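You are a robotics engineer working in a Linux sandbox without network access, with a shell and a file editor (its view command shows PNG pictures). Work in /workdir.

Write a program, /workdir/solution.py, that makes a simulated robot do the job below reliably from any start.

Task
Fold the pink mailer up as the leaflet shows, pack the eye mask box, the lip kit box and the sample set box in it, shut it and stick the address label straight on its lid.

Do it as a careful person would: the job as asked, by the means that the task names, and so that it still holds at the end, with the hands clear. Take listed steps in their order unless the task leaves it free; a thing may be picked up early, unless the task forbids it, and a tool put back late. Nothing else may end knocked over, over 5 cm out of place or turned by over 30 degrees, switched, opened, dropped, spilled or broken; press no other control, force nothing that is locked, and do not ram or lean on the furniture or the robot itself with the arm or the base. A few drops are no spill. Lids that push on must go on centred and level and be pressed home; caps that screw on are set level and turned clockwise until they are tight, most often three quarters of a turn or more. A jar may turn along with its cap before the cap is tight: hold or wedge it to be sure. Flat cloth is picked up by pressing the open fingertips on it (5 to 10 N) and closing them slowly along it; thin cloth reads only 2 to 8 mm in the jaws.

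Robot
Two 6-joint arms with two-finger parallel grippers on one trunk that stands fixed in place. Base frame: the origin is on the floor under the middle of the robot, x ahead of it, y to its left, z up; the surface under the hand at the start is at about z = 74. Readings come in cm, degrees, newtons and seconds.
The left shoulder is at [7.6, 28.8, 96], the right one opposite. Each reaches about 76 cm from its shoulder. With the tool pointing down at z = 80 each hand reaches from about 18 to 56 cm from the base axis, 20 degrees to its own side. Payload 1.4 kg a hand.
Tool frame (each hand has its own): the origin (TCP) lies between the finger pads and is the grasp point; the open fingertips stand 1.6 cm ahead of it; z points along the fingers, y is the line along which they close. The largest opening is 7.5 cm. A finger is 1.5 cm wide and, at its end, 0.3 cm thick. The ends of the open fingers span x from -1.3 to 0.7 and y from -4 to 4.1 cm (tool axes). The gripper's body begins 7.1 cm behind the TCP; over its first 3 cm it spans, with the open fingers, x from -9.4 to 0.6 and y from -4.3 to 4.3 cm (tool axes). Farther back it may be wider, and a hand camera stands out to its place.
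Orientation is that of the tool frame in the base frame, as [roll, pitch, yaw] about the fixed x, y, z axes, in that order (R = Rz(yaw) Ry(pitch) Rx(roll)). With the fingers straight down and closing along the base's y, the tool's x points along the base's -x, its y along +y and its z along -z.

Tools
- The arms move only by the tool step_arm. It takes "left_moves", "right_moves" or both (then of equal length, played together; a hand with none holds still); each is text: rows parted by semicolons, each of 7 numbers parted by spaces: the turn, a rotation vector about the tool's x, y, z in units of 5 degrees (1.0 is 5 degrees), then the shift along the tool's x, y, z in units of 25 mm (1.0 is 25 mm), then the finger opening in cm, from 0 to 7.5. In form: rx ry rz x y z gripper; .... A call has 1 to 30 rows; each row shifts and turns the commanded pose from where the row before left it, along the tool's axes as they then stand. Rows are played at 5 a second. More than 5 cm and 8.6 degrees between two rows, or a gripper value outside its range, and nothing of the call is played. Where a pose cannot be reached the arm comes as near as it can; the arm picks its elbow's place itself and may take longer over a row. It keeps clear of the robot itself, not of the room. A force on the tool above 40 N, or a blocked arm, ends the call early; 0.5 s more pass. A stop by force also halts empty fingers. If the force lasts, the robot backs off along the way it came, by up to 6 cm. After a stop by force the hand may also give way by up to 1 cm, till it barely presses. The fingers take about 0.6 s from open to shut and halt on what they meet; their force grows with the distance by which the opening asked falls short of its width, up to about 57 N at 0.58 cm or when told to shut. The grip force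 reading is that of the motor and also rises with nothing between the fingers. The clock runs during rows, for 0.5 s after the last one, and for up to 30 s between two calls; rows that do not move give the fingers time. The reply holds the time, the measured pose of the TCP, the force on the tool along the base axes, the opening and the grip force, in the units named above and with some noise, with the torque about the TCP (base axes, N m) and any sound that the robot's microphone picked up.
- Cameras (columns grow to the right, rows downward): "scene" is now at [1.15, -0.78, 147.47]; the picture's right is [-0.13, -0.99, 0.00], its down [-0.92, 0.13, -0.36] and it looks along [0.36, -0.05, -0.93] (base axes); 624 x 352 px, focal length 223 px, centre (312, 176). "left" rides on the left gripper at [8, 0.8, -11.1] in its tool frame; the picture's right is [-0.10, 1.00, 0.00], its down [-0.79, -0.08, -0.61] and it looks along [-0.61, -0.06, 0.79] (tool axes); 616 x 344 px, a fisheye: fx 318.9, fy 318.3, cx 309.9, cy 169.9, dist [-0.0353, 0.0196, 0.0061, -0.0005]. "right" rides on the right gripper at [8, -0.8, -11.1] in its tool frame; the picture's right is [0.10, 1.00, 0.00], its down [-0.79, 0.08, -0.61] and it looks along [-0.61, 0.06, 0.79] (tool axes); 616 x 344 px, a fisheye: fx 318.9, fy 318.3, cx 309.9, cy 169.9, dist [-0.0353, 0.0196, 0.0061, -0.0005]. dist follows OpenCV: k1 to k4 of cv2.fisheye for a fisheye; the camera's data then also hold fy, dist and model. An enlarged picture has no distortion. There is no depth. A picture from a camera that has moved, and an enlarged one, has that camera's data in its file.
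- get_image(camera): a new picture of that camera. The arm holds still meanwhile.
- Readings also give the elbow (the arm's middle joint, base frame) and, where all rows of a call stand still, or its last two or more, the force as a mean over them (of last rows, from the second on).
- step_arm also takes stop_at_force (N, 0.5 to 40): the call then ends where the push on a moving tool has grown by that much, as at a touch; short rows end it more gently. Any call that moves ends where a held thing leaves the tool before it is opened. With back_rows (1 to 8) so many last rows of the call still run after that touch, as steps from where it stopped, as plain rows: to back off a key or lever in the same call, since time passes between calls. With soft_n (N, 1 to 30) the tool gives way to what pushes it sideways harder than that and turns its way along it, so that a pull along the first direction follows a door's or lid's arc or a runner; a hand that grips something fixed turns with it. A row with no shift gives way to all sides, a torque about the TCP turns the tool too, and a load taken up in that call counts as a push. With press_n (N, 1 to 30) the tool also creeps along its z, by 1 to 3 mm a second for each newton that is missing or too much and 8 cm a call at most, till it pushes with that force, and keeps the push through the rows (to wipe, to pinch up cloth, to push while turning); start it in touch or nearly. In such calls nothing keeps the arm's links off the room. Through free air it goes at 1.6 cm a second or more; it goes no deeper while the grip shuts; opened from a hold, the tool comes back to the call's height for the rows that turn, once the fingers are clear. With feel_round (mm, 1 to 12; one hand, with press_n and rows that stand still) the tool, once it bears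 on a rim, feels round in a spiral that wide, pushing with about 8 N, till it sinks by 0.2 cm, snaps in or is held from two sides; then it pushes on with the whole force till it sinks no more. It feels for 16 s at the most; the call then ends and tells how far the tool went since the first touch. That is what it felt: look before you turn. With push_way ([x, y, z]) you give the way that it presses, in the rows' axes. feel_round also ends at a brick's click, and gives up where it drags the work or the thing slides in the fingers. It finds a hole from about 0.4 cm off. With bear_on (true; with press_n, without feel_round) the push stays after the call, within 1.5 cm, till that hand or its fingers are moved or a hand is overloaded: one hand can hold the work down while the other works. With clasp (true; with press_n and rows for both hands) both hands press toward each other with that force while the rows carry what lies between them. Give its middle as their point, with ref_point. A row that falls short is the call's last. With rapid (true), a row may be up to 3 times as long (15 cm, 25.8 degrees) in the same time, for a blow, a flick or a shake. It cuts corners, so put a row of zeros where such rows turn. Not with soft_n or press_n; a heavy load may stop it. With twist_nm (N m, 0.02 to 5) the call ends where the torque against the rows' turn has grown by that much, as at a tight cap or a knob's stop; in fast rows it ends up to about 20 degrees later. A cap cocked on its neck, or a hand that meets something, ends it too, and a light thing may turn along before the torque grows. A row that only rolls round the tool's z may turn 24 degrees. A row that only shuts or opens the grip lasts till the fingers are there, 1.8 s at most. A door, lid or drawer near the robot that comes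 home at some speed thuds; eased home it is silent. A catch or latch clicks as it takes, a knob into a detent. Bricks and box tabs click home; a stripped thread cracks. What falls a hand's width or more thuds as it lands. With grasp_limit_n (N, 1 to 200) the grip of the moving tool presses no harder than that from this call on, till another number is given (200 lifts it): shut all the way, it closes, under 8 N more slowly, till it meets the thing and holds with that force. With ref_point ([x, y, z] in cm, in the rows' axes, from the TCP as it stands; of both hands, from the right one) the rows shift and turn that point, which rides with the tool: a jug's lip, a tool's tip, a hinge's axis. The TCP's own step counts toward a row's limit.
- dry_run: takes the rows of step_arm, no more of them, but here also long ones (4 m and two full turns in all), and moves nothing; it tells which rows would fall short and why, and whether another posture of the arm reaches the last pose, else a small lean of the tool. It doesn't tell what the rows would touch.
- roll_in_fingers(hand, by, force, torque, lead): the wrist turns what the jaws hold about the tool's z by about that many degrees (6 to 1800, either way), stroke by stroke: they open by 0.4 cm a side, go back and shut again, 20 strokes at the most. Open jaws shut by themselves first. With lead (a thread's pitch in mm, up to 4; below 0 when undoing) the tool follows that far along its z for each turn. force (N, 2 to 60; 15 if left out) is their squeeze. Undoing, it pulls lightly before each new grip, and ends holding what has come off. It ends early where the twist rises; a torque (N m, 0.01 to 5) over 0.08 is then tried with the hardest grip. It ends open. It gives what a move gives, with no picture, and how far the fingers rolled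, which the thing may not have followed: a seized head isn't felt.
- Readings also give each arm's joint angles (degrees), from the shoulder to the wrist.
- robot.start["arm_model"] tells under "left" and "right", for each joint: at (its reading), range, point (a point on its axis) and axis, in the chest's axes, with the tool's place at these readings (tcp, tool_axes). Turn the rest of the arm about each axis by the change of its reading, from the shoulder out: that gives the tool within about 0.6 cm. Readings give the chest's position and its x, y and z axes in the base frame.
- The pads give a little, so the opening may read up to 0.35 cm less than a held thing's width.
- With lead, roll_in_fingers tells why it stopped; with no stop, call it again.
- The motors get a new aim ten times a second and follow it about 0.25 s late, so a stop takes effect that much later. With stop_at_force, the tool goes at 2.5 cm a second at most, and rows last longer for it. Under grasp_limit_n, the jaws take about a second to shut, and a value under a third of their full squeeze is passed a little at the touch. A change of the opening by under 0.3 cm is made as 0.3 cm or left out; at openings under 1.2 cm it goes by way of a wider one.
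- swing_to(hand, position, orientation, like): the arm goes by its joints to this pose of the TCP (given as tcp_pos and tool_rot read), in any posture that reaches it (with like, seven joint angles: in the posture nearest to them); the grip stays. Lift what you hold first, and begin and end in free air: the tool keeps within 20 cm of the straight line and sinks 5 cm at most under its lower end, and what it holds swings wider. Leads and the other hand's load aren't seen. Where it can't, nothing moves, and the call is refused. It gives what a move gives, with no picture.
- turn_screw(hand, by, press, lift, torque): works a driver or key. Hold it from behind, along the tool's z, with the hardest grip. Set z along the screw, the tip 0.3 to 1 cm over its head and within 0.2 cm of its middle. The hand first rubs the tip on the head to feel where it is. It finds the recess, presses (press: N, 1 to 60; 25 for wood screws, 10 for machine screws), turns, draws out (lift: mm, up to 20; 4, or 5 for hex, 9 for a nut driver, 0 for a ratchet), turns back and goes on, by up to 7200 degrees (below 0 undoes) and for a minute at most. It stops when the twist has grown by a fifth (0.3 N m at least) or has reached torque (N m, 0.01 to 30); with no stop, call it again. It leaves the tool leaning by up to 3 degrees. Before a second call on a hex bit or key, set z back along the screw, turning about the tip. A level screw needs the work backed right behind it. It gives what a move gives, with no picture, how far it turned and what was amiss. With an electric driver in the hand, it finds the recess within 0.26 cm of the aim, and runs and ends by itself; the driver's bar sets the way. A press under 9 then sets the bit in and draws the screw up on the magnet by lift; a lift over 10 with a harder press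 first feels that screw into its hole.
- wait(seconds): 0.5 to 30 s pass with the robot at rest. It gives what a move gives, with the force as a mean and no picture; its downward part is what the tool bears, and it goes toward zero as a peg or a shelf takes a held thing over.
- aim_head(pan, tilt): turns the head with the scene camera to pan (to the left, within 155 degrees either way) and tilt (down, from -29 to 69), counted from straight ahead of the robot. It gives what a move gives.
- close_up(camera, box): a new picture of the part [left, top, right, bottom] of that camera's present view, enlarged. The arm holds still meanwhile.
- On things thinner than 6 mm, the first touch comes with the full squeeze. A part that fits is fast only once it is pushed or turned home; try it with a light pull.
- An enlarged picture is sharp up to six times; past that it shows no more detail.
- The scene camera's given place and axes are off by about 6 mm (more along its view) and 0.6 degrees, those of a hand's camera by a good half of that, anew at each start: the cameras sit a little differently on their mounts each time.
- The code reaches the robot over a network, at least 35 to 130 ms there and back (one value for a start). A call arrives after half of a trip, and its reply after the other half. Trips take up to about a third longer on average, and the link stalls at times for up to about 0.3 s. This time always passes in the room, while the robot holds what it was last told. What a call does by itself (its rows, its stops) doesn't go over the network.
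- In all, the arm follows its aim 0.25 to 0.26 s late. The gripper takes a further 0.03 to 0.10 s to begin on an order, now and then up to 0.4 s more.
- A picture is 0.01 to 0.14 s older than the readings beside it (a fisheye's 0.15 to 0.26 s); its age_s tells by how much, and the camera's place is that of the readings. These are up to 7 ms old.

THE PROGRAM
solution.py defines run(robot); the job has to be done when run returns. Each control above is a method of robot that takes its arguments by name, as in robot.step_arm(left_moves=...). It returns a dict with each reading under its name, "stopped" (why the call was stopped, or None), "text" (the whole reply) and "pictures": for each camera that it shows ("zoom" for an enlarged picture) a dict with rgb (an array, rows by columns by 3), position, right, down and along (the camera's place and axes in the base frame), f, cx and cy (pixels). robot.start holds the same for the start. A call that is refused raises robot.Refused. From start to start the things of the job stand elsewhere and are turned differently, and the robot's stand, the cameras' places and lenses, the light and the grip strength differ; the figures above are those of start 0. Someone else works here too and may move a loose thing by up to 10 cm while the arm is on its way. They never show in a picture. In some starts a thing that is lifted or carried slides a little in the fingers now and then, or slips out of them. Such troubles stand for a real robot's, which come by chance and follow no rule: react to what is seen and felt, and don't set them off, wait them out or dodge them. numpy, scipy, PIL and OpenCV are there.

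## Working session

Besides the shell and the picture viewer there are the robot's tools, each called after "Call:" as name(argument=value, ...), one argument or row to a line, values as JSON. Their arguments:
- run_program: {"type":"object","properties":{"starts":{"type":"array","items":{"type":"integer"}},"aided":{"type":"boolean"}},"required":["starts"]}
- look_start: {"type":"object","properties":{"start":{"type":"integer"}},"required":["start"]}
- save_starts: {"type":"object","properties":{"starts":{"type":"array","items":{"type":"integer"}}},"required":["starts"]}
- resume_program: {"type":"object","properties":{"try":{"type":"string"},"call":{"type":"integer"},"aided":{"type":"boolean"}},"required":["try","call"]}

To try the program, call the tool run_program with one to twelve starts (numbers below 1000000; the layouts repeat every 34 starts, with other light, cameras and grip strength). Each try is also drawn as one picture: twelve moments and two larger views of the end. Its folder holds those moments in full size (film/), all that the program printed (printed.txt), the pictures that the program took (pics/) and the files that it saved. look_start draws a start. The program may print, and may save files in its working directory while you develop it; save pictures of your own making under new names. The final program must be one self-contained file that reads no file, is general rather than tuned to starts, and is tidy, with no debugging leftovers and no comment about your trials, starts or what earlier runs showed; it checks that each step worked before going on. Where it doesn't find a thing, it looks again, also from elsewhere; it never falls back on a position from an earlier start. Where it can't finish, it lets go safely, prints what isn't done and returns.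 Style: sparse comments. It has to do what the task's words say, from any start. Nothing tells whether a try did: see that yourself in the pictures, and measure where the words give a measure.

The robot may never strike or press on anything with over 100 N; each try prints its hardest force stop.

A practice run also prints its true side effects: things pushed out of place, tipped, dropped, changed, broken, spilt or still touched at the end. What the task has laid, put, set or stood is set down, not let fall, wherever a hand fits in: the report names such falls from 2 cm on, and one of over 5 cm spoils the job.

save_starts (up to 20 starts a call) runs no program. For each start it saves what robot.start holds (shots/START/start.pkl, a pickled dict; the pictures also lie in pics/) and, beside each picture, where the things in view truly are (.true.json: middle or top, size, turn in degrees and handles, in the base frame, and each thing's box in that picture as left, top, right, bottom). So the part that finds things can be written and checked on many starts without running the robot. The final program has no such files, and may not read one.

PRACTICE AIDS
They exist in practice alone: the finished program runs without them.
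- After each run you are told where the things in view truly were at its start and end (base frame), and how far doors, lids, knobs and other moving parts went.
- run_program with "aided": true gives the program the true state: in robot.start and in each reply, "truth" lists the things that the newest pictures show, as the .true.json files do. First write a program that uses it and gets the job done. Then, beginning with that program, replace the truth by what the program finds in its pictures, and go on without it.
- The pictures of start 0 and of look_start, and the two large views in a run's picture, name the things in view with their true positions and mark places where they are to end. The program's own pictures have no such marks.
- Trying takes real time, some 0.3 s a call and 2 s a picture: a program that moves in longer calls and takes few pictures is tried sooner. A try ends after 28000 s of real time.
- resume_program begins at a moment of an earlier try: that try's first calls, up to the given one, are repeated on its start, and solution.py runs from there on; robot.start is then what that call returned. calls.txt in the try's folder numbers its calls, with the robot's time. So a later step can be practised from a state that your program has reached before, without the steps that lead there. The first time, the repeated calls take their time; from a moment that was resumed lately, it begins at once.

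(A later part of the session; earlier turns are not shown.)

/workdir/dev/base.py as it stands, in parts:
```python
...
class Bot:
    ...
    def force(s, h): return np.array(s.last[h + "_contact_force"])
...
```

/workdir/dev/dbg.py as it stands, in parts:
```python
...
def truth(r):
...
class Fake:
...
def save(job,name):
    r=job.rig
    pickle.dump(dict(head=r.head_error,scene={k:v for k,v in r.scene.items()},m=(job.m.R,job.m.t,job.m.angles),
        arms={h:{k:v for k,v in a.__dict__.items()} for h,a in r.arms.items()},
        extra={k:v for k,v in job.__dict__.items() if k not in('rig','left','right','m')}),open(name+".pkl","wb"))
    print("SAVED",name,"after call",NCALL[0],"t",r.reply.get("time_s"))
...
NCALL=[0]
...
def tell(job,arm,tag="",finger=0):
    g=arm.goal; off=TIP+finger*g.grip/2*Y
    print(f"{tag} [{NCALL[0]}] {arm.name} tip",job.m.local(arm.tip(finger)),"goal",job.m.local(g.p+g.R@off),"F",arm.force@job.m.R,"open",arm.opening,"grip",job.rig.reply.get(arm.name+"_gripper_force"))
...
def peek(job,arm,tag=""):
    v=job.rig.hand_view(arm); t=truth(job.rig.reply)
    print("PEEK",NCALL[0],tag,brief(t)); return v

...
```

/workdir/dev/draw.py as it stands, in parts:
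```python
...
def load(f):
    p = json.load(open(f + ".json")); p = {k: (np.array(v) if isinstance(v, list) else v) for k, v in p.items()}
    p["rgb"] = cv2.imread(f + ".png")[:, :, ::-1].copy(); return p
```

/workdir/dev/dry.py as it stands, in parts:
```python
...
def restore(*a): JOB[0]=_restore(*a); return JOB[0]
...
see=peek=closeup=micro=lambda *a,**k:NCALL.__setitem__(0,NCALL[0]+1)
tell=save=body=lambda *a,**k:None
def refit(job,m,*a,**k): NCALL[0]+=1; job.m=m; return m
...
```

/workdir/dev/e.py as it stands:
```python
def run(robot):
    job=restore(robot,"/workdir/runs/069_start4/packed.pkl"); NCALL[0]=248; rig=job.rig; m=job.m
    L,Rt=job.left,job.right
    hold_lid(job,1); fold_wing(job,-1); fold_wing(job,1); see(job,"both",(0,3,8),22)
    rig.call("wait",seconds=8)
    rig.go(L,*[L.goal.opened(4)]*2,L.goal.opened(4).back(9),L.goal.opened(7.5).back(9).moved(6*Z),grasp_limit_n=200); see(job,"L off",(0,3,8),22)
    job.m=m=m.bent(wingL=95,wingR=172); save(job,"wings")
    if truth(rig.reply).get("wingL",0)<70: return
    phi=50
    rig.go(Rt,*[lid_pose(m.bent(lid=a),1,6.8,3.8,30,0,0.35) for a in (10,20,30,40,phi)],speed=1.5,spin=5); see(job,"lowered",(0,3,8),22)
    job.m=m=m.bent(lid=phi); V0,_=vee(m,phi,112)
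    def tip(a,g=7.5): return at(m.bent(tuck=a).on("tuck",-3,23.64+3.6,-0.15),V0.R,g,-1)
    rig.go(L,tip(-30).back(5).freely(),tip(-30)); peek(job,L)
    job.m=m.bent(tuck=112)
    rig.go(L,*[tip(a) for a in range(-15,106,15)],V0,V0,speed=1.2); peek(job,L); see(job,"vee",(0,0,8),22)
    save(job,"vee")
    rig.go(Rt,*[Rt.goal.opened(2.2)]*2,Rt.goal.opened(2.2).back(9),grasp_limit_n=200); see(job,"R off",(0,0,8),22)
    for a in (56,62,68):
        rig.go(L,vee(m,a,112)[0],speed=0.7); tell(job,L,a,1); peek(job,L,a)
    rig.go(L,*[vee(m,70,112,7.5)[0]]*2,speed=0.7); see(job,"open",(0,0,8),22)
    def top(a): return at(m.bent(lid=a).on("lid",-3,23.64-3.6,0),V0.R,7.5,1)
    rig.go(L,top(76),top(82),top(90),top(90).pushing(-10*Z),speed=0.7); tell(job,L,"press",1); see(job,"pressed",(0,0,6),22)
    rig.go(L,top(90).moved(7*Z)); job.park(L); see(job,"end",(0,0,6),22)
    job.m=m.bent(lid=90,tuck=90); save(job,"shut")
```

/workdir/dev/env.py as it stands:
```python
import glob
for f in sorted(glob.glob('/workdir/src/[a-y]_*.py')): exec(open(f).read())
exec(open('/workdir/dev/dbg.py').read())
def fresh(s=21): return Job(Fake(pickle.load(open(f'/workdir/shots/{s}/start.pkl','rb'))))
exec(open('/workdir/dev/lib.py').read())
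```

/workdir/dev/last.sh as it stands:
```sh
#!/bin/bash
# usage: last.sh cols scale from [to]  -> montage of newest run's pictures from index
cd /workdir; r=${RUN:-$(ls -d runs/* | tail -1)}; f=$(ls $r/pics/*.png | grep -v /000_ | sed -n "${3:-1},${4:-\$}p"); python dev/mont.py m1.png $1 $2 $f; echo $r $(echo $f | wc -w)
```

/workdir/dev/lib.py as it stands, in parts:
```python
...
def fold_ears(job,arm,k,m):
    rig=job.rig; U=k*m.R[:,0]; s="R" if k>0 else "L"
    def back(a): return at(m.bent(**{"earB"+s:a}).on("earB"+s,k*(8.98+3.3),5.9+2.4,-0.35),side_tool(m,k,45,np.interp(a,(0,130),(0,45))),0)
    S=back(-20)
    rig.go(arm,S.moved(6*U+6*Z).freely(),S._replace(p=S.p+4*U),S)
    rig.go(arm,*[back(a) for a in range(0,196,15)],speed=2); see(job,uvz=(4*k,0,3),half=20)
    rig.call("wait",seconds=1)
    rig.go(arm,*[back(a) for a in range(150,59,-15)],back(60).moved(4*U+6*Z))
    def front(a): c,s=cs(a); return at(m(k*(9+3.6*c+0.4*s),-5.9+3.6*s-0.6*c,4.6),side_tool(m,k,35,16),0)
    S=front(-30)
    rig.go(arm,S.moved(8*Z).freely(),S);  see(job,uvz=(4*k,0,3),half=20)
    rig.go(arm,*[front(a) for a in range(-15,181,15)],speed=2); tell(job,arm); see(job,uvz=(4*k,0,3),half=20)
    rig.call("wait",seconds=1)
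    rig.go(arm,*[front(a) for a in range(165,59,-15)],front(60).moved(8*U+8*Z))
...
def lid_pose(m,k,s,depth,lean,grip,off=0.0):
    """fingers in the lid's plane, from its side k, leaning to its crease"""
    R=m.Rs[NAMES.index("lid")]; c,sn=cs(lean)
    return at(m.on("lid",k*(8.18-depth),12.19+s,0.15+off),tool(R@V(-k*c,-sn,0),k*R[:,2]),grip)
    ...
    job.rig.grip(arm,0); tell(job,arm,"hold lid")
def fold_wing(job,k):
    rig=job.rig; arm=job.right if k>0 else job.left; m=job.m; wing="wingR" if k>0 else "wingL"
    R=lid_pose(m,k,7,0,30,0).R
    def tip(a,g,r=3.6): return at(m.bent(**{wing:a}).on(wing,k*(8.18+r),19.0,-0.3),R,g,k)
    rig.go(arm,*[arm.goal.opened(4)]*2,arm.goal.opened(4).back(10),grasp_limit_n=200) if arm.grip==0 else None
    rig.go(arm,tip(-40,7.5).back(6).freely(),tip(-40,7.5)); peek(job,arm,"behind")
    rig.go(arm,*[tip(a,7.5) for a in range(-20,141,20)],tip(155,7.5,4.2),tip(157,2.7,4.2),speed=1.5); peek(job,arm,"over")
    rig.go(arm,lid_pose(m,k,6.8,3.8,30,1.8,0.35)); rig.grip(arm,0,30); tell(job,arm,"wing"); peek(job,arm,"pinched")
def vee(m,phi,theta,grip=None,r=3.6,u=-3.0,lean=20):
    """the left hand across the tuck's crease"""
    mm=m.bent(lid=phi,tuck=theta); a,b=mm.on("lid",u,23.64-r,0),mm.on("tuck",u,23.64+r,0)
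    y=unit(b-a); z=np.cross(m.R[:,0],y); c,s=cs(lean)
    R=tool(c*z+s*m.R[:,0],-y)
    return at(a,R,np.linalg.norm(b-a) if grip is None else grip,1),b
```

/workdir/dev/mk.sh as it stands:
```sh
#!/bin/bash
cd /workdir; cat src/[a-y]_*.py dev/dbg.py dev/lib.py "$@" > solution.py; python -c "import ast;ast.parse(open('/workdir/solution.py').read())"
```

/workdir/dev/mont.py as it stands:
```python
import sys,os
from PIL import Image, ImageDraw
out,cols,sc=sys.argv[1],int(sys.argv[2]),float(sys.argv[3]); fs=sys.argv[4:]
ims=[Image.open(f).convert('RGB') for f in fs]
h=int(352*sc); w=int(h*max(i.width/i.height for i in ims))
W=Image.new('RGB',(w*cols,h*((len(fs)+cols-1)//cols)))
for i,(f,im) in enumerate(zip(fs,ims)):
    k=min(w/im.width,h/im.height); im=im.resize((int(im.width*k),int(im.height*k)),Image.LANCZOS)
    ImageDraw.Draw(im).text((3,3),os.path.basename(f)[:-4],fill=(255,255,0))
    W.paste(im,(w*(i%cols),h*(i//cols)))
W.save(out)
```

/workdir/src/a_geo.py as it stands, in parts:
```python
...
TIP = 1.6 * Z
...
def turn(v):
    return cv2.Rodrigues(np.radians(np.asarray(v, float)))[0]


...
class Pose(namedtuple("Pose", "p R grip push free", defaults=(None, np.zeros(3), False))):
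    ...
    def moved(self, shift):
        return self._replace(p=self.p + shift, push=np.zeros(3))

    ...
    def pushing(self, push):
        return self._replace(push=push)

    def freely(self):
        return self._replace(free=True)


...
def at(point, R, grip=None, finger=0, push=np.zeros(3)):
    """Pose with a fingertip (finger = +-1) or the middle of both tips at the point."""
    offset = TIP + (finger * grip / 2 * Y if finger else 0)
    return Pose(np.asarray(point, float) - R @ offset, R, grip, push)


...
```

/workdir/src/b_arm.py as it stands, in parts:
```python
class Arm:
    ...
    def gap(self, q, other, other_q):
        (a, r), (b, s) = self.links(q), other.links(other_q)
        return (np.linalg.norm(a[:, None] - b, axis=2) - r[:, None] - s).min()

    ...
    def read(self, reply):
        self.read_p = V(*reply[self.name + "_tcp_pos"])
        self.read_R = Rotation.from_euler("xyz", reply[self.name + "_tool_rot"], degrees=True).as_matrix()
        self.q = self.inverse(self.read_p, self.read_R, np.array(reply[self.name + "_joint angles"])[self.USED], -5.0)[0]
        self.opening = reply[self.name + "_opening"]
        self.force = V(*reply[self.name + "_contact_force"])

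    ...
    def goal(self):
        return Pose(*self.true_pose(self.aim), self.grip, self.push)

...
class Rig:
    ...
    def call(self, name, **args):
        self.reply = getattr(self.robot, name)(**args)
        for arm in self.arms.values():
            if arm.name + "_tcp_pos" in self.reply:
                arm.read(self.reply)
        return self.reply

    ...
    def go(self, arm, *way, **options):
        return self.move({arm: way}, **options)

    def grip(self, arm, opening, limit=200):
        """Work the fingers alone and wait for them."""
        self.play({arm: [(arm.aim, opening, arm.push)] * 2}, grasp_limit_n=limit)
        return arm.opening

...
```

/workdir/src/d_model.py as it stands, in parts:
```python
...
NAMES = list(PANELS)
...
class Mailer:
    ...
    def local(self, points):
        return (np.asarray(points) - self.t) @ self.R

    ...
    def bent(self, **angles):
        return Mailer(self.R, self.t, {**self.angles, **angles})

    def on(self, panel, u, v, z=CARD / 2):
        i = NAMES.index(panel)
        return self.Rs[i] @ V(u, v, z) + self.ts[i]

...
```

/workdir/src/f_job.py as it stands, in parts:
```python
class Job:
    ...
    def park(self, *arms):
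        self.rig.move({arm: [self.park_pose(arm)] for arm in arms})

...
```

Call:
resume_program(
  try="069_start4",
  call=248,
  aided=true,
)

```text
start 4: the program ran to its end; ended at 627 s after 43 calls; force stops 0; side effects: none; picture: runs/071_start4/film.png
truly, at the start (base frame, cm): pink mailer middle [36.6, -5.0, 74.1], turned -91.0 degrees; eye mask box middle [46.0, -43.1, 74.8], turned -52.0 degrees; pink mailer inside top [37.0, -5.0, 74.3], turned -91.0 degrees; lip kit box middle [29.1, -38.5, 74.8], turned -45.0 degrees; sample set box middle [51.3, -26.4, 74.8], turned 76.0 degrees; address label middle [39.3, 32.5, 81.5], turned -111.0 degrees; pink mailer right inner wall middle [36.3, -24.4, 74.1], turned to 0.0 degrees (shut 90.0, open 0.0); label feeder middle [42.6, 31.2, 77.7], turned -111.0 degrees; pink mailer right wall top middle [36.4, -21.0, 74.1], turned to 0.0 degrees (shut 90.0, open 0.0); pink mailer right front ear middle [27.5, -16.5, 74.1], turned to -0.0 degrees (shut 90.0, open 0.0); pink mailer right outer wall middle [36.4, -17.5, 74.1], turned to -0.0 degrees (shut 90.0, open 0.0); pink mailer right back ear middle [45.4, -16.8, 74.1], turned to 0.0 degrees (shut 90.0, open 0.0); pink mailer front wall middle [27.6, -4.9, 74.1], turned to 0.0 degrees (shut 90.0, open 0.0); pink mailer left inner wall middle [37.0, 14.4, 74.1], turned to 0.0 degrees (shut 90.0, open 0.0); mailer leaflet middle [63.4, 36.2, 87.3], turned -90.0 degrees; pink mailer left wall top middle [36.9, 11.0, 74.1], turned to 0.0 degrees (shut 90.0, open 0.0)
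truly, at the end (base frame, cm): pink mailer middle [38.1, 5.1, 74.1], turned -83.0 degrees; eye mask box middle [38.0, 5.2, 75.1], turned 98.0 degrees; lip kit box middle [38.2, 5.1, 76.7], turned 98.0 degrees; sample set box middle [38.1, 4.7, 78.4], turned 98.0 degrees; address label middle [39.3, 32.5, 81.5], turned -111.0 degrees; pink mailer right lid wing middle [38.7, -2.6, 82.0], turned to 103.2 degrees (shut 90.0, open 0.0); pink mailer right wall top middle [39.1, -3.9, 80.5], turned to 87.3 degrees (shut 90.0, open 0.0); pink mailer right outer wall middle [39.2, -4.2, 77.3], turned to 89.6 degrees (shut 90.0, open 0.0); pink mailer right inner wall middle [39.1, -3.5, 77.4], turned to 92.0 degrees (shut 90.0, open 0.0); pink mailer tuck flap middle [32.2, 4.4, 88.7], turned to 1.6 degrees (shut 90.0, open 0.0); pink mailer lid middle [39.2, 5.2, 83.8], turned to 53.3 degrees (shut 90.0, open 0.0); pink mailer front wall middle [32.2, 4.4, 77.3], turned to 89.6 degrees (shut 90.0, open 0.0); pink mailer back wall middle [43.9, 5.7, 77.3], turned to 91.2 degrees (shut 90.0, open 0.0); pink mailer left lid wing middle [36.9, 12.7, 82.0], turned to 103.1 degrees (shut 90.0, open 0.0); pink mailer left wall top middle [37.1, 14.0, 80.5], turned to 87.0 degrees (shut 90.0, open 0.0); pink mailer left inner wall middle [37.1, 13.6, 77.4], turned to 92.4 degrees (shut 90.0, open 0.0)
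truly, parts that move: pink mailer right inner wall turns from 90 (shut) to 0 (open) degrees: 0 at the start, 0 to 92 on the way, 92 at the end; pink mailer right wall top turns from 90 (shut) to 0 (open) degrees: 0 at the start, 0 to 87.3 on the way, 87.3 at the end; pink mailer right front ear turns from 90 (shut) to 0 (open) degrees: -0 at the start, -0 to -0 on the way, -0 at the end; pink mailer right outer wall turns from 90 (shut) to 0 (open) degrees: -0 at the start, -0 to 89.6 on the way, 89.6 at the end; pink mailer right back ear turns from 90 (shut) to 0 (open) degrees: 0 at the start, 0 to 0 on the way, 0 at the end; pink mailer front wall turns from 90 (shut) to 0 (open) degrees: 0 at the start, 0 to 89.6 on the way, 89.6 at the end; pink mailer left inner wall turns from 90 (shut) to 0 (open) degrees: 0 at the start, 0 to 92.4 on the way, 92.4 at the end; pink mailer left wall top turns from 90 (shut) to 0 (open) degrees: 0 at the start, 0 to 87 on the way, 87 at the end
.6 topL=87.0 topR=87.3 wingL=172.0 wingR=172.0
SEE 266 both M=([39.4,3.8,74.2],-89.0,0) back=89.6 innerL=92.4 innerR=92.0 lid=-2.2 outerL=89.6 outerR=89.6 topL=87.0 topR=87.3 wingL=172.0 wingR=172.0
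SEE 269 L off M=([39.9,4.2,74.2],-94.0,0) back=89.6 front=89.4 innerL=92.4 innerR=92.0 outerR=89.6 topL=87.0 topR=87.3 wingL=103.5 wingR=172.0
SAVED wings after call 269 t None
SEE 271 lowered M=([39.9,4.7,74.5],-94.0,2) back=91.2 front=89.4 innerL=92.4 innerR=92.0 lid=46.3 outerR=89.6 topL=87.0 topR=87.3 wingL=103.3 wingR=172.0
PEEK 273  M=([39.9,4.7,74.5],-94.0,2) back=91.2 front=89.4 innerL=92.4 innerR=92.0 lid=46.3 outerR=89.6 topL=87.0 topR=87.3 wingL=103.3 wingR=172.0
PEEK 275  M=([40.1,4.0,74.1],-94.0,0) back=90.9 front=89.4 innerL=92.4 innerR=92.0 lid=51.1 outerR=89.6 topL=87.0 topR=87.3 wingL=103.3 wingR=172.0
SEE 276 vee M=([40.1,4.0,74.1],-94.0,0) back=90.9 front=89.4 innerL=92.4 innerR=92.0 lid=51.1 outerR=89.6 topL=87.0 topR=87.3 wingL=103.3 wingR=172.0
SAVED vee after call 276 t None
SEE 278 R off M=([40.4,4.3,74.1],-94.0,0) earFL=89.5 front=89.4 innerL=92.4 innerR=92.0 lid=57.9 outerR=89.6 topL=87.0 topR=87.3 wingL=103.2 wingR=103.4
56 [279] left tip [-2.4  -0.16 11.53] goal [-3.   -0.21 11.13] F [1.16 1.63 1.  ] open 4.26 grip 0.1
PEEK 280 56 M=([40.4,4.3,74.1],-94.0,0) earFL=89.5 front=89.4 innerL=92.4 lid=73.4 outerL=89.6 outerR=89.6 topL=87.0 topR=87.3 wingL=103.2 wingR=103.3
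62 [281] left tip [-2.56 -0.6  10.82] goal [-3.   -0.67 10.44] F [1.89 0.55 1.6 ] open 4.26 grip 0.0
PEEK 282 62 M=([40.4,4.3,74.1],-94.0,0) earFL=89.5 front=89.4 innerL=92.4 lid=79.5 outerL=89.6 outerR=89.6 topL=87.0 topR=87.3 wingL=103.2 wingR=103.3
68 [283] left tip [-2.6  -0.94 10.12] goal [-3.   -1.05  9.72] F [ 0.92 -0.78  1.9 ] open 4.29 grip 0.1
PEEK 284 68 M=([40.4,4.3,74.1],-94.0,0) earFL=89.5 front=89.4 innerL=92.4 lid=84.9 outerL=89.6 outerR=89.6 topL=87.0 topR=87.3 wingL=103.2 wingR=103.3
SEE 286 open M=([40.0,4.5,74.1],-91.0,0) earFL=89.5 front=89.5 innerL=92.4 lid=88.2 outerL=89.6 outerR=89.6 topL=87.0 topR=87.3 wingL=103.2 wingR=103.2
press [287] left tip [-2.54 -0.97  8.76] goal [-3.   -1.76  6.81] F [-3.65 -1.59 24.9 ] open 7.42 grip 0.0
SEE 288 pressed M=([38.3,4.9,74.2],-83.0,0) back=91.2 earFL=89.5 front=89.6 innerL=92.4 lid=88.0 outerL=89.6 topL=87.0 topR=87.3 tuck=2.7 wingL=103.2
SEE 291 end M=([38.1,5.1,74.1],-83.0,0) back=91.2 front=89.6 innerR=92.0 lid=53.3 outerR=89.6 topL=87.0 topR=87.3 wingL=103.1 wingR=103.2
SAVED shut after call 291 t None
```

```bash
cd /workdir && head -8 runs/071_start4/printed.txt | cut -c1-220; dev/last.sh 3 0.68 9 17
```

```text
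hold lid [250] right tip [ 5.41  6.36 13.81] goal [ 5.59  6.32 13.42] F [0.59 0.31 0.3 ] open 0.2 grip 50.0
PEEK 252 behind M=([40.1,4.1,74.2],-92.0,0) back=89.1 earBL=89.5 innerR=92.0 outerR=89.6 topL=87.0 topR=87.3 wingR=-4.7
PEEK 254 over M=([40.0,4.2,74.2],-91.0,0) back=89.5 earBL=89.5 innerL=92.4 outerL=89.6 topL=87.0 topR=87.3 wingL=146.0 wingR=-4.9
wing [256] left tip [-4.97  5.92 12.46] goal [-4.38  5.97 13.24] F [-1.96 -1.75  0.  ] open 0.69 grip 37.0
PEEK 257 pinched M=([39.8,4.1,74.2],-91.0,0) back=89.6 earBL=89.5 innerL=92.4 outerL=89.6 topL=87.0 topR=87.3 wingL=172.0 wingR=-4.0
PEEK 260 behind M=([39.9,3.8,74.2],-89.0,0) back=89.6 innerL=92.4 innerR=92.0 outerL=89.6 outerR=89.6 topL=87.0 topR=87.3 wingL=172.0 wingR=-7.1
PEEK 262 over M=([39.8,3.6,74.2],-87.0,0) back=89.6 innerL=92.4 innerR=92.0 lid=-2.2 outerL=89.6 outerR=89.6 topL=87.0 topR=87.3 wingL=172.0 wingR=149.2
wing [264] right tip [ 4.9   5.72 12.47] goal [ 4.39  5.96 13.23] F [ 2.24 -1.75  0.1 ] open 0.76 grip 27.9
runs/071_start4 9
```

View /workdir/m1.png

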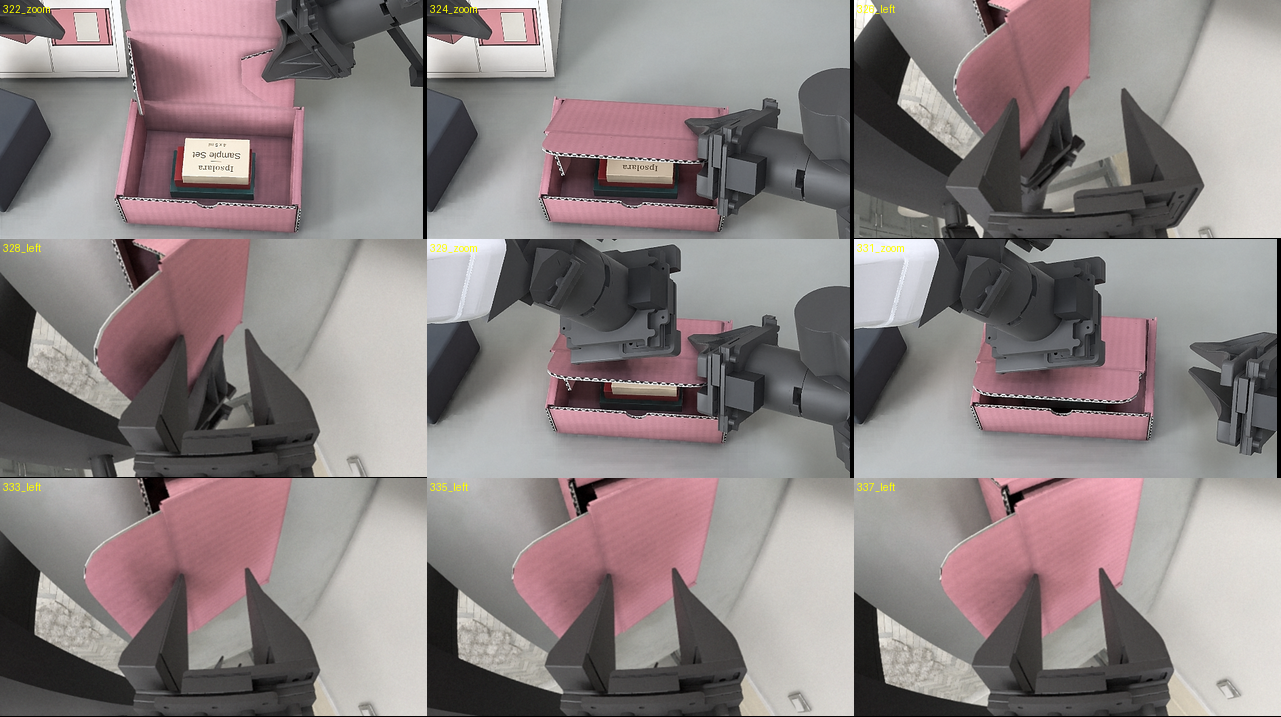

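```bash
cd /workdir && grep -n NOTE runs/071_start4/printed.txt | cut -c1-330;  grep "^2[67][0-9] " runs/071_start4/calls.txt | tail -10; cat > dev/t.py <<'E'
exec(open('dev/env.py').read())
job=restore(Fake(pickle.load(open('shots/4/start.pkl','rb'))),"runs/071_start4/vee.pkl"); m=job.m; L=job.left
tell(job,L,"",-1); tell(job,L,"",1); print(L.q,L.aim, L.gap(L.q,job.right,job.right.q), L.gap(L.aim,job.right,job.right.q))
E
python dev/t.py
```

```text
270 605.3 s step_arm
271 605.4 s close_up
272 608.2 s step_arm
273 608.3 s get_image
274 611.1 s step_arm
275 611.2 s get_image
276 611.3 s close_up
277 613.1 s step_arm
278 613.3 s close_up
279 614.3 s step_arm
 [0] left tip [-1.71 -2.41 13.79] goal [-3.   -3.83 10.7 ] F [-1.26 -1.23 12.9 ] open 4.26 grip 0.1
 [0] left tip [-1.76  1.63 15.16] goal [-3.    0.31 11.76] F [-1.26 -1.23 12.9 ] open 4.26 grip 0.1
[ 37.52  11.76 113.65  25.23  82.17 -49.25] [ 37.42  14.98 115.56  25.74  82.46 -49.16] 6.1137449175708705 5.130885528083504
```

```bash
cd /workdir && python - <<'E'
s=open('dev/lib.py').read()
a=s.index("def fold_wing"); b=s.index("def vee")
s=s[:a]+'''def wing_pinch(m,k,grip): return lid_pose(m,k,5.6 if k>0 else 6.8,3.6,18 if k>0 else 30,grip,0.35)
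def fold_wing(job,k):
    rig=job.rig; arm=job.right if k>0 else job.left; m=job.m; wing="wingR" if k>0 else "wingL"
    P=wing_pinch(m,k,1.8); s=(m.local(P.p+P.R@TIP))[2]-6.45
    def tip(a,g,r=3.6): return at(m.bent(**{wing:a}).on(wing,k*(8.18+r),12.19+s,-0.3),P.R,g,k)
    if arm.grip==0: rig.grip(arm,4); rig.go(arm,arm.goal.back(10))
    rig.go(arm,tip(-40,7.5).back(6).freely(),tip(-40,7.5))
    rig.go(arm,*[tip(a,7.5) for a in range(-20,141,20)],tip(155,7.5,4.2),tip(157,2.7,4.2),P,speed=1.5)
    rig.grip(arm,0,30); tell(job,arm,"wing"); peek(job,arm,"pinched")
'''+s[b:]
open('dev/lib.py','w').write(s)
s=open('/workdir/dev/e.py').read()
s=s.replace("lid_pose(m.bent(lid=a),1,6.8,3.8,30,0,0.35)","wing_pinch(m.bent(lid=a),1,0)")
s=s.replace('''    if truth(rig.reply).get("wingL",0)<70: return
''','')
s=s.replace('''    save(job,"vee")
''','''    save(job,"vee"); tell(job,L,"vee",-1)
    if abs(L.force[2])>9: return
''')
s=s.replace('rig.call("wait",seconds=8)','rig.call("wait",seconds=1)')
open('/workdir/dev/e.py','w').write(s)
E
dev/mk.sh dev/e.py && python dev/dry.py 
```

```text
  HIT call 249 right tuck -0.1 step 23 / 24 sphere 20
  HIT call 252 left lid -0.8 step 11 / 13 sphere 20
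  HIT call 252 left tuck -0.8 step 11 / 13 sphere 20
  HIT call 252 left wingL -0.7 step 11 / 13 sphere 20
  HIT call 258 right lid -0.4 step 11 / 13 sphere 20
  HIT call 258 right wingR -2.0 step 7 / 13 sphere 20
  HIT call 263 left lid -0.8 step 1 / 7 sphere 20
  HIT call 263 left tuck -0.7 step 1 / 7 sphere 20
  HIT call 263 left wingL -0.7 step 1 / 7 sphere 20
  HIT call 265 right lid -0.2 step 0 / 11 sphere 20
  HIT call 265 right wingR -0.2 step 0 / 11 sphere 20
  HIT call 272 right lid -0.5 step 1 / 5 sphere 20
  HIT call 272 right tuck -0.0 step 1 / 5 sphere 20
  HIT call 272 right wingR -0.5 step 1 / 5 sphere 20
dry ok 286
```

Call:
resume_program(
  try="069_start4",
  call=248,
  aided=true,
)

```text
start 4: the program ran to its end; ended at 603 s after 23 calls; force stops 0; side effects: parcel lid is still touched; parcel right dust is still touched; picture: runs/072_start4/film.png
truly, at the start (base frame, cm): pink mailer middle [36.6, -5.0, 74.1], turned -91.0 degrees; eye mask box middle [46.0, -43.1, 74.8], turned -52.0 degrees; pink mailer inside top [37.0, -5.0, 74.3], turned -91.0 degrees; lip kit box middle [29.1, -38.5, 74.8], turned -45.0 degrees; sample set box middle [51.3, -26.4, 74.8], turned 76.0 degrees; address label middle [39.3, 32.5, 81.5], turned -111.0 degrees; pink mailer right inner wall middle [36.3, -24.4, 74.1], turned to 0.0 degrees (shut 90.0, open 0.0); label feeder middle [42.6, 31.2, 77.7], turned -111.0 degrees; pink mailer right wall top middle [36.4, -21.0, 74.1], turned to 0.0 degrees (shut 90.0, open 0.0); pink mailer right front ear middle [27.5, -16.5, 74.1], turned to -0.0 degrees (shut 90.0, open 0.0); pink mailer right outer wall middle [36.4, -17.5, 74.1], turned to -0.0 degrees (shut 90.0, open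 0.0); pink mailer right back ear middle [45.4, -16.8, 74.1], turned to 0.0 degrees (shut 90.0, open 0.0); pink mailer front wall middle [27.6, -4.9, 74.1], turned to 0.0 degrees (shut 90.0, open 0.0); pink mailer left inner wall middle [37.0, 14.4, 74.1], turned to 0.0 degrees (shut 90.0, open 0.0); mailer leaflet middle [63.4, 36.2, 87.3], turned -90.0 degrees; pink mailer left wall top middle [36.9, 11.0, 74.1], turned to 0.0 degrees (shut 90.0, open 0.0)
truly, at the end (base frame, cm): pink mailer middle [40.4, 4.2, 74.1], turned -96.0 degrees; eye mask box middle [40.3, 4.4, 75.1], turned 86.0 degrees; lip kit box middle [40.3, 4.2, 76.7], turned 85.0 degrees; sample set box middle [40.2, 3.9, 78.4], turned 85.0 degrees; address label middle [39.3, 32.5, 81.5], turned -111.0 degrees; pink mailer right lid wing middle [40.8, -1.8, 83.7], turned to 172.0 degrees (shut 90.0, open 0.0); pink mailer right wall top middle [39.5, -4.8, 80.5], turned to 87.3 degrees (shut 90.0, open 0.0); pink mailer tuck flap middle [34.8, 4.7, 89.1], turned to 1.4 degrees (shut 90.0, open 0.0); pink mailer lid middle [41.6, 4.0, 84.0], turned to 51.5 degrees (shut 90.0, open 0.0); pink mailer right inner wall middle [39.5, -4.4, 77.4], turned to 92.0 degrees (shut 90.0, open 0.0); pink mailer right outer wall middle [39.5, -5.2, 77.3], turned to 89.6 degrees (shut 90.0, open 0.0); pink mailer left lid wing middle [40.9, 11.8, 82.2], turned to 102.9 degrees (shut 90.0, open 0.0); pink mailer back wall middle [46.2, 3.6, 77.3], turned to 90.9 degrees (shut 90.0, open 0.0); pink mailer front wall middle [34.5, 4.7, 77.3], turned to 89.4 degrees (shut 90.0, open 0.0); pink mailer left wall top middle [41.2, 13.1, 80.5], turned to 87.0 degrees (shut 90.0, open 0.0); pink mailer left inner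 wall middle [41.2, 12.8, 77.4], turned to 92.4 degrees (shut 90.0, open 0.0)
truly, parts that move: pink mailer right inner wall turns from 90 (shut) to 0 (open) degrees: 0 at the start, 0 to 92 on the way, 92 at the end; pink mailer right wall top turns from 90 (shut) to 0 (open) degrees: 0 at the start, 0 to 87.3 on the way, 87.3 at the end; pink mailer right front ear turns from 90 (shut) to 0 (open) degrees: -0 at the start, -0 to 89.5 on the way, 89.5 at the end; pink mailer right outer wall turns from 90 (shut) to 0 (open) degrees: -0 at the start, -0 to 89.6 on the way, 89.6 at the end; pink mailer right back ear turns from 90 (shut) to 0 (open) degrees: 0 at the start, 0 to 0 on the way, 0 at the end; pink mailer front wall turns from 90 (shut) to 0 (open) degrees: 0 at the start, 0 to 89.4 on the way, 89.4 at the end; pink mailer left inner wall turns from 90 (shut) to 0 (open) degrees: 0 at the start, 0 to 92.4 on the way, 92.4 at the end; pink mailer left wall top turns from 90 (shut) to 0 (open) degrees: 0 at the start, 0 to 87 on the way, 87 at the end
hold lid [250] right tip [ 5.54  6.21 13.5 ] goal [ 5.59  6.32 13.42] F [0.58 0.71 0.3 ] open 0.2 grip 49.7
wing [253] left tip [-5.17  5.93 12.44] goal [-4.58  5.97 13.24] F [ 0.26 -2.49 -0.3 ] open 0.66 grip 43.3
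PEEK 254 pinched M=([39.7,4.2,74.2],-91.0,0) back=89.5 earBL=89.5 innerL=92.4 outerL=89.6 topL=87.0 topR=87.3 wingL=172.0 wingR=-3.8
wing [259] right tip [ 4.79  5.81 11.49] goal [ 4.58  5.92 12.04] F [ 0.52 -0.89 -0.4 ] open 0.69 grip 35.4
PEEK 260 pinched M=([39.7,4.2,74.2],-90.0,1) back=89.6 innerL=92.4 innerR=92.0 lid=-2.2 outerL=89.6 outerR=89.6 topL=87.0 topR=87.3 wingL=172.0 wingR=172.0
SEE 261 both M=([39.7,4.2,74.2],-90.0,1) back=89.6 innerL=92.4 innerR=92.0 lid=-2.2 outerL=89.6 outerR=89.6 topL=87.0 topR=87.3 wingL=172.0 wingR=172.0
SEE 264 L off M=([39.9,4.5,74.2],-94.0,1) back=89.6 earFR=89.5 front=89.4 innerR=92.0 outerR=89.6 topL=87.0 topR=87.3 wingL=103.1 wingR=172.0
SAVED wings after call 264 t None
SEE 266 lowered M=([40.0,4.7,74.5],-94.0,2) back=91.2 earFR=89.5 front=89.4 innerR=92.0 lid=45.3 outerR=89.6 topL=87.0 topR=87.3 wingL=103.0 wingR=172.0
PEEK 268  M=([40.0,4.7,74.5],-94.0,2) back=91.2 front=89.4 innerL=92.4 innerR=92.0 lid=45.4 outerR=89.6 topL=87.0 topR=87.3 wingL=103.0 wingR=172.0
PEEK 270  M=([40.4,4.2,74.1],-96.0,0) back=90.9 front=89.4 innerL=92.4 innerR=92.0 lid=51.5 outerR=89.6 topL=87.0 topR=87.3 wingL=102.9 wingR=172.0
SEE 271 vee M=([40.4,4.2,74.1],-96.0,0) back=90.9 front=89.4 innerL=92.4 innerR=92.0 lid=51.5 outerR=89.6 topL=87.0 topR=87.3 wingL=102.9 wingR=172.0
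SAVED vee after call 271 t None
vee [271] left tip [-1.7  -2.22 13.74] goal [-3.   -3.83 10.7 ] F [-1.08 -0.63 11.1 ] open 4.26 grip None
```

```bash
cd /workdir && dev/last.sh 2 1.0 6 9
```

```text
runs/072_start4 4
```

View /workdir/m1.png

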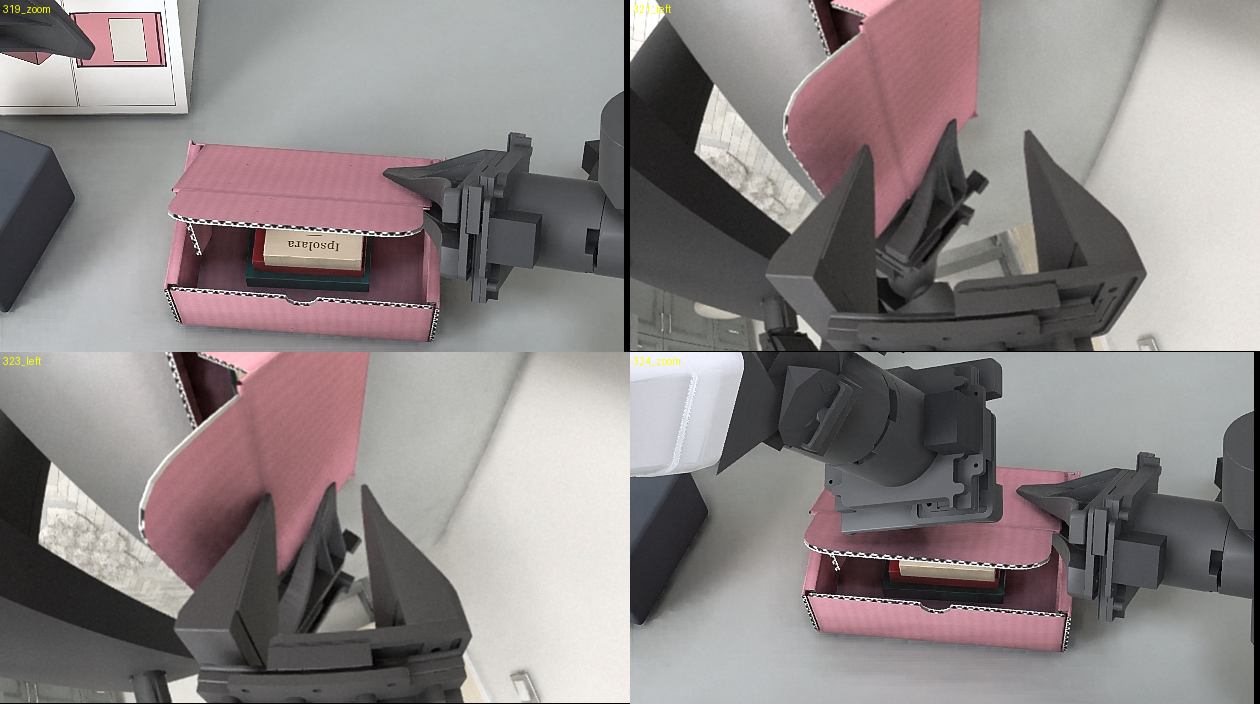

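```bash
cd /workdir && python - <<'E'
s=open('dev/lib.py').read()
s=s.replace("lid_pose(m,k,5.6 if k>0 else 6.8,3.6,18 if k>0 else 30,grip,0.35)","lid_pose(m,k,5.0,2.6,12,grip,0.35) if k>0 else lid_pose(m,k,6.8,3.6,30,grip,0.35)")
s=s.replace("P=wing_pinch(m,k,1.8); s=(m.local(P.p+P.R@TIP))[2]-6.45","P=wing_pinch(m,k,1.8); s=(m.local(P.p+P.R@TIP))[2]-6.45+0.5")
s=s.replace("tip(155,7.5,4.2),tip(157,2.7,4.2),P,speed","tip(155,7.5,4.0),tip(160,2.4,3.8),P,speed")
open('dev/lib.py','w').write(s)
s=open('/workdir/dev/e.py').read()
s=s.replace('''    rig.go(L,*[tip(a) for a in range(-15,106,15)],V0,V0,speed=1.2)''','''    rig.go(L,*[tip(a) for a in range(-15,46,15)],speed=1.2); tell(job,L,"45",-1); peek(job,L)
    rig.go(L,*[tip(a) for a in range(60,106,15)],V0,V0,speed=1.2)''')
open('/workdir/dev/e.py','w').write(s)
E
dev/mk.sh dev/e.py && python dev/dry.py | grep -v "sphere 20"
```

```text
dry ok 288
```

Call:
resume_program(
  try="069_start4",
  call=248,
  aided=true,
)

```text
start 4: the program ran to its end; ended at 603 s after 25 calls; force stops 0; side effects: parcel lid is still touched; parcel right dust is still touched; picture: runs/073_start4/film.png
truly, at the start (base frame, cm): pink mailer middle [36.6, -5.0, 74.1], turned -91.0 degrees; eye mask box middle [46.0, -43.1, 74.8], turned -52.0 degrees; pink mailer inside top [37.0, -5.0, 74.3], turned -91.0 degrees; lip kit box middle [29.1, -38.5, 74.8], turned -45.0 degrees; sample set box middle [51.3, -26.4, 74.8], turned 76.0 degrees; address label middle [39.3, 32.5, 81.5], turned -111.0 degrees; pink mailer right inner wall middle [36.3, -24.4, 74.1], turned to 0.0 degrees (shut 90.0, open 0.0); label feeder middle [42.6, 31.2, 77.7], turned -111.0 degrees; pink mailer right wall top middle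 [36.4, -21.0, 74.1], turned to 0.0 degrees (shut 90.0, open 0.0); pink mailer right front ear middle [27.5, -16.5, 74.1], turned to -0.0 degrees (shut 90.0, open 0.0); pink mailer right outer wall middle [36.4, -17.5, 74.1], turned to -0.0 degrees (shut 90.0, open 0.0); pink mailer right back ear middle [45.4, -16.8, 74.1], turned to 0.0 degrees (shut 90.0, open 0.0); pink mailer front wall middle [27.6, -4.9, 74.1], turned to 0.0 degrees (shut 90.0, open 0.0); pink mailer left inner wall middle [37.0, 14.4, 74.1], turned to 0.0 degrees (shut 90.0, open 0.0); mailer leaflet middle [63.4, 36.2, 87.3], turned -90.0 degrees; pink mailer left wall top middle [36.9, 11.0, 74.1], turned to 0.0 degrees (shut 90.0, open 0.0)
truly, at the end (base frame, cm): pink mailer middle [40.6, 3.0, 74.1], turned -96.0 degrees; eye mask box middle [40.5, 3.2, 75.1], turned 86.0 degrees; lip kit box middle [40.5, 3.1, 76.7], turned 86.0 degrees; sample set box middle [40.5, 2.7, 78.4], turned 86.0 degrees; address label middle [39.3, 32.5, 81.5], turned -111.0 degrees; pink mailer right lid wing middle [40.9, -2.9, 83.7], turned to 172.0 degrees (shut 90.0, open 0.0); pink mailer right wall top middle [39.7, -6.0, 80.5], turned to 87.3 degrees (shut 90.0, open 0.0); pink mailer tuck flap middle [34.9, 3.6, 88.9], turned to 1.5 degrees (shut 90.0, open 0.0); pink mailer lid middle [41.7, 2.9, 83.9], turned to 52.3 degrees (shut 90.0, open 0.0); pink mailer right inner wall middle [39.7, -5.6, 77.4], turned to 92.0 degrees (shut 90.0, open 0.0); pink mailer right outer wall middle [39.7, -6.3, 77.3], turned to 89.6 degrees (shut 90.0, open 0.0); pink mailer left lid wing middle [41.1, 10.7, 82.1], turned to 102.9 degrees (shut 90.0, open 0.0); pink mailer back wall middle [46.4, 2.4, 77.3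], turned to 91.0 degrees (shut 90.0, open 0.0); pink mailer left wall top middle [41.5, 12.0, 80.5], turned to 87.0 degrees (shut 90.0, open 0.0); pink mailer front wall middle [34.7, 3.6, 77.3], turned to 89.4 degrees (shut 90.0, open 0.0); pink mailer left inner wall middle [41.4, 11.6, 77.4], turned to 92.4 degrees (shut 90.0, open 0.0)
truly, parts that move: pink mailer right inner wall turns from 90 (shut) to 0 (open) degrees: 0 at the start, 0 to 92 on the way, 92 at the end; pink mailer right wall top turns from 90 (shut) to 0 (open) degrees: 0 at the start, 0 to 87.3 on the way, 87.3 at the end; pink mailer right front ear turns from 90 (shut) to 0 (open) degrees: -0 at the start, -0 to 89.5 on the way, 89.5 at the end; pink mailer right outer wall turns from 90 (shut) to 0 (open) degrees: -0 at the start, -0 to 89.6 on the way, 89.6 at the end; pink mailer right back ear turns from 90 (shut) to 0 (open) degrees: 0 at the start, 0 to 0 on the way, 0 at the end; pink mailer front wall turns from 90 (shut) to 0 (open) degrees: 0 at the start, 0 to 89.4 on the way, 89.4 at the end; pink mailer left inner wall turns from 90 (shut) to 0 (open) degrees: 0 at the start, 0 to 92.4 on the way, 92.4 at the end; pink mailer left wall top turns from 90 (shut) to 0 (open) degrees: 0 at the start, 0 to 87 on the way, 87 at the end
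hold lid [250] right tip [ 5.41  6.36 13.81] goal [ 5.59  6.32 13.42] F [0.59 0.31 0.3 ] open 0.2 grip 50.0
wing [253] left tip [-5.1   6.12 12.64] goal [-4.58  5.97 13.24] F [-1.07 -1.13  0.6 ] open 0.66 grip 45.4
PEEK 254 pinched M=([39.9,4.1,74.2],-91.0,0) back=89.7 earBL=89.5 innerL=92.4 outerL=89.6 topL=87.0 topR=87.3 wingL=172.0 wingR=-4.1
wing [259] right tip [ 5.39  5.77 11.23] goal [ 5.58  5.9  11.44] F [-0.34  1.49 -0.1 ] open 0.73 grip 31.8
PEEK 260 pinched M=([39.5,3.4,74.2],-90.0,0) back=89.8 innerL=92.4 innerR=92.0 outerL=89.6 outerR=89.6 topL=87.0 topR=87.3 wingL=172.0 wingR=172.0
SEE 261 both M=([39.5,3.4,74.2],-90.0,0) back=89.8 innerL=92.4 innerR=92.0 outerL=89.6 outerR=89.6 topL=87.0 topR=87.3 wingL=172.0 wingR=172.0
SEE 264 L off M=([39.8,3.7,74.1],-93.0,0) back=89.9 earFR=89.5 front=89.4 innerR=92.0 outerR=89.6 topL=87.0 topR=87.3 wingL=103.1 wingR=172.0
SAVED wings after call 264 t None
SEE 266 lowered M=([40.1,3.4,74.3],-95.0,1) back=91.2 earFR=89.5 front=89.4 innerR=92.0 lid=46.3 outerR=89.6 topL=87.0 topR=87.3 wingL=103.0 wingR=172.0
PEEK 268  M=([40.1,3.4,74.3],-95.0,1) back=91.2 front=89.4 innerL=92.4 innerR=92.0 lid=46.4 outerR=89.6 topL=87.0 topR=87.3 wingL=103.0 wingR=172.0
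45 [269] left tip [-2.58 -4.56 15.38] goal [-3.   -6.09 14.13] F [-2.01  0.35  5.  ] open 7.42 grip 0.1
PEEK 270  M=([40.0,3.2,74.1],-94.0,0) back=91.2 front=89.4 innerL=92.4 innerR=92.0 lid=49.2 outerR=89.6 topL=87.0 topR=87.3 tuck=8.9 wingL=103.0 wingR=172.0
PEEK 272  M=([40.6,3.0,74.1],-96.0,0) back=91.0 front=89.4 innerL=92.4 innerR=92.0 lid=52.3 outerR=89.6 topL=87.0 topR=87.3 wingL=102.9 wingR=172.0
SEE 273 vee M=([40.6,3.0,74.1],-96.0,0) back=91.0 front=89.4 innerL=92.4 innerR=92.0 lid=52.3 outerR=89.6 topL=87.0 topR=87.3 wingL=102.9 wingR=172.0
SAVED vee after call 273 t None
vee [273] left tip [-1.67 -2.04 13.61] goal [-3.   -3.83 10.7 ] F [-0.18 -0.5   9.9 ] open 4.32 grip None
```

```bash
cd /workdir && cat > dev/e.py <<'E'
def run(robot):
    job=restore(robot,"/workdir/runs/073_start4/wings.pkl"); NCALL[0]=264; rig=job.rig; m=job.m
    L,Rt=job.left,job.right; U=m.R[:,0]
    rig.go(Rt,*[wing_pinch(m.bent(lid=a),1,0) for a in (10,20,30,40,52)],speed=1.5,spin=5)
    m=refit(job,m.bent(lid=48,back=91),dict(lid=5,tuck=2),uvz=(0,0,8),half=22)
    phi=m["lid"]+2; m=m.bent(lid=phi); V0,_=vee(m,phi,114,r=4.0)
    def tip(a,f=2.0,g=7.5):
        mm=m.bent(tuck=a); n=mm.Rs[NAMES.index("tuck")][:,2]
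        return at(mm.on("tuck",-3,23.64+np.interp(a,(50,114),(4.8,4.0)),-0.1),turn(U*np.interp(a,(0,90),(-25,0)))@V0.R,g,-1,f*n)
    rig.go(L,tip(-30,0).back(5).freely(),tip(-30,0)); peek(job,L)
    job.m=m.bent(tuck=112)
    rig.go(L,tip(-10,0),*[tip(a) for a in range(0,46,15)],speed=1.0); tell(job,L,"45",-1); peek(job,L)
    rig.go(L,*[tip(a) for a in range(60,91,15)],speed=1.0); tell(job,L,"90",-1); peek(job,L)
    rig.go(L,tip(105),tip(114,2,V0.grip+0.6),V0,speed=1.0); peek(job,L); see(job,"vee",(0,0,8),22)
    save(job,"vee"); tell(job,L,"vee",-1)
    if truth(rig.reply).get("tuck",0)<80: return
    rig.grip(Rt,2.2); rig.go(Rt,Rt.goal.back(9)); see(job,"R off",(0,0,8),22)
    for a in (56,61,66):
        rig.go(L,vee(m,a,114,r=4)[0],speed=0.7); tell(job,L,a,1); peek(job,L,a)
    P=vee(m,67,114,7.5,r=4)[0]
    rig.go(L,P,P,speed=0.7); see(job,"open",(0,0,8),22)
    def top(a): return at(m.bent(lid=a).on("lid",-3,23.64-4,0),V0.R,7.5,1)
    rig.go(L,top(76),top(82),top(88),top(88).pushing(-10*Z),speed=0.7); tell(job,L,"press",1); see(job,"pressed",(0,0,6),22)
    rig.go(L,top(90).moved(7*Z)); job.park(L); see(job,"end",(0,0,6),22)
    job.m=m.bent(lid=90,tuck=90); save(job,"shut")
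E
dev/mk.sh dev/e.py && sed -i 's/^tell=save=body=/truth=lambda r:dict(tuck=100)\ntell=save=body=/' dev/dry.py && python dev/dry.py | grep -v "sphere 20"
```

```text
  WARN call 265 right room 0.5 step 11 / 12 joint margin [152.  74.  31.   2.  15.  59.]
  WARN call 277 right room 0.7 step 0 / 3 joint margin [152.  77.  22.   2.  12.  46.]
dry ok 291
```

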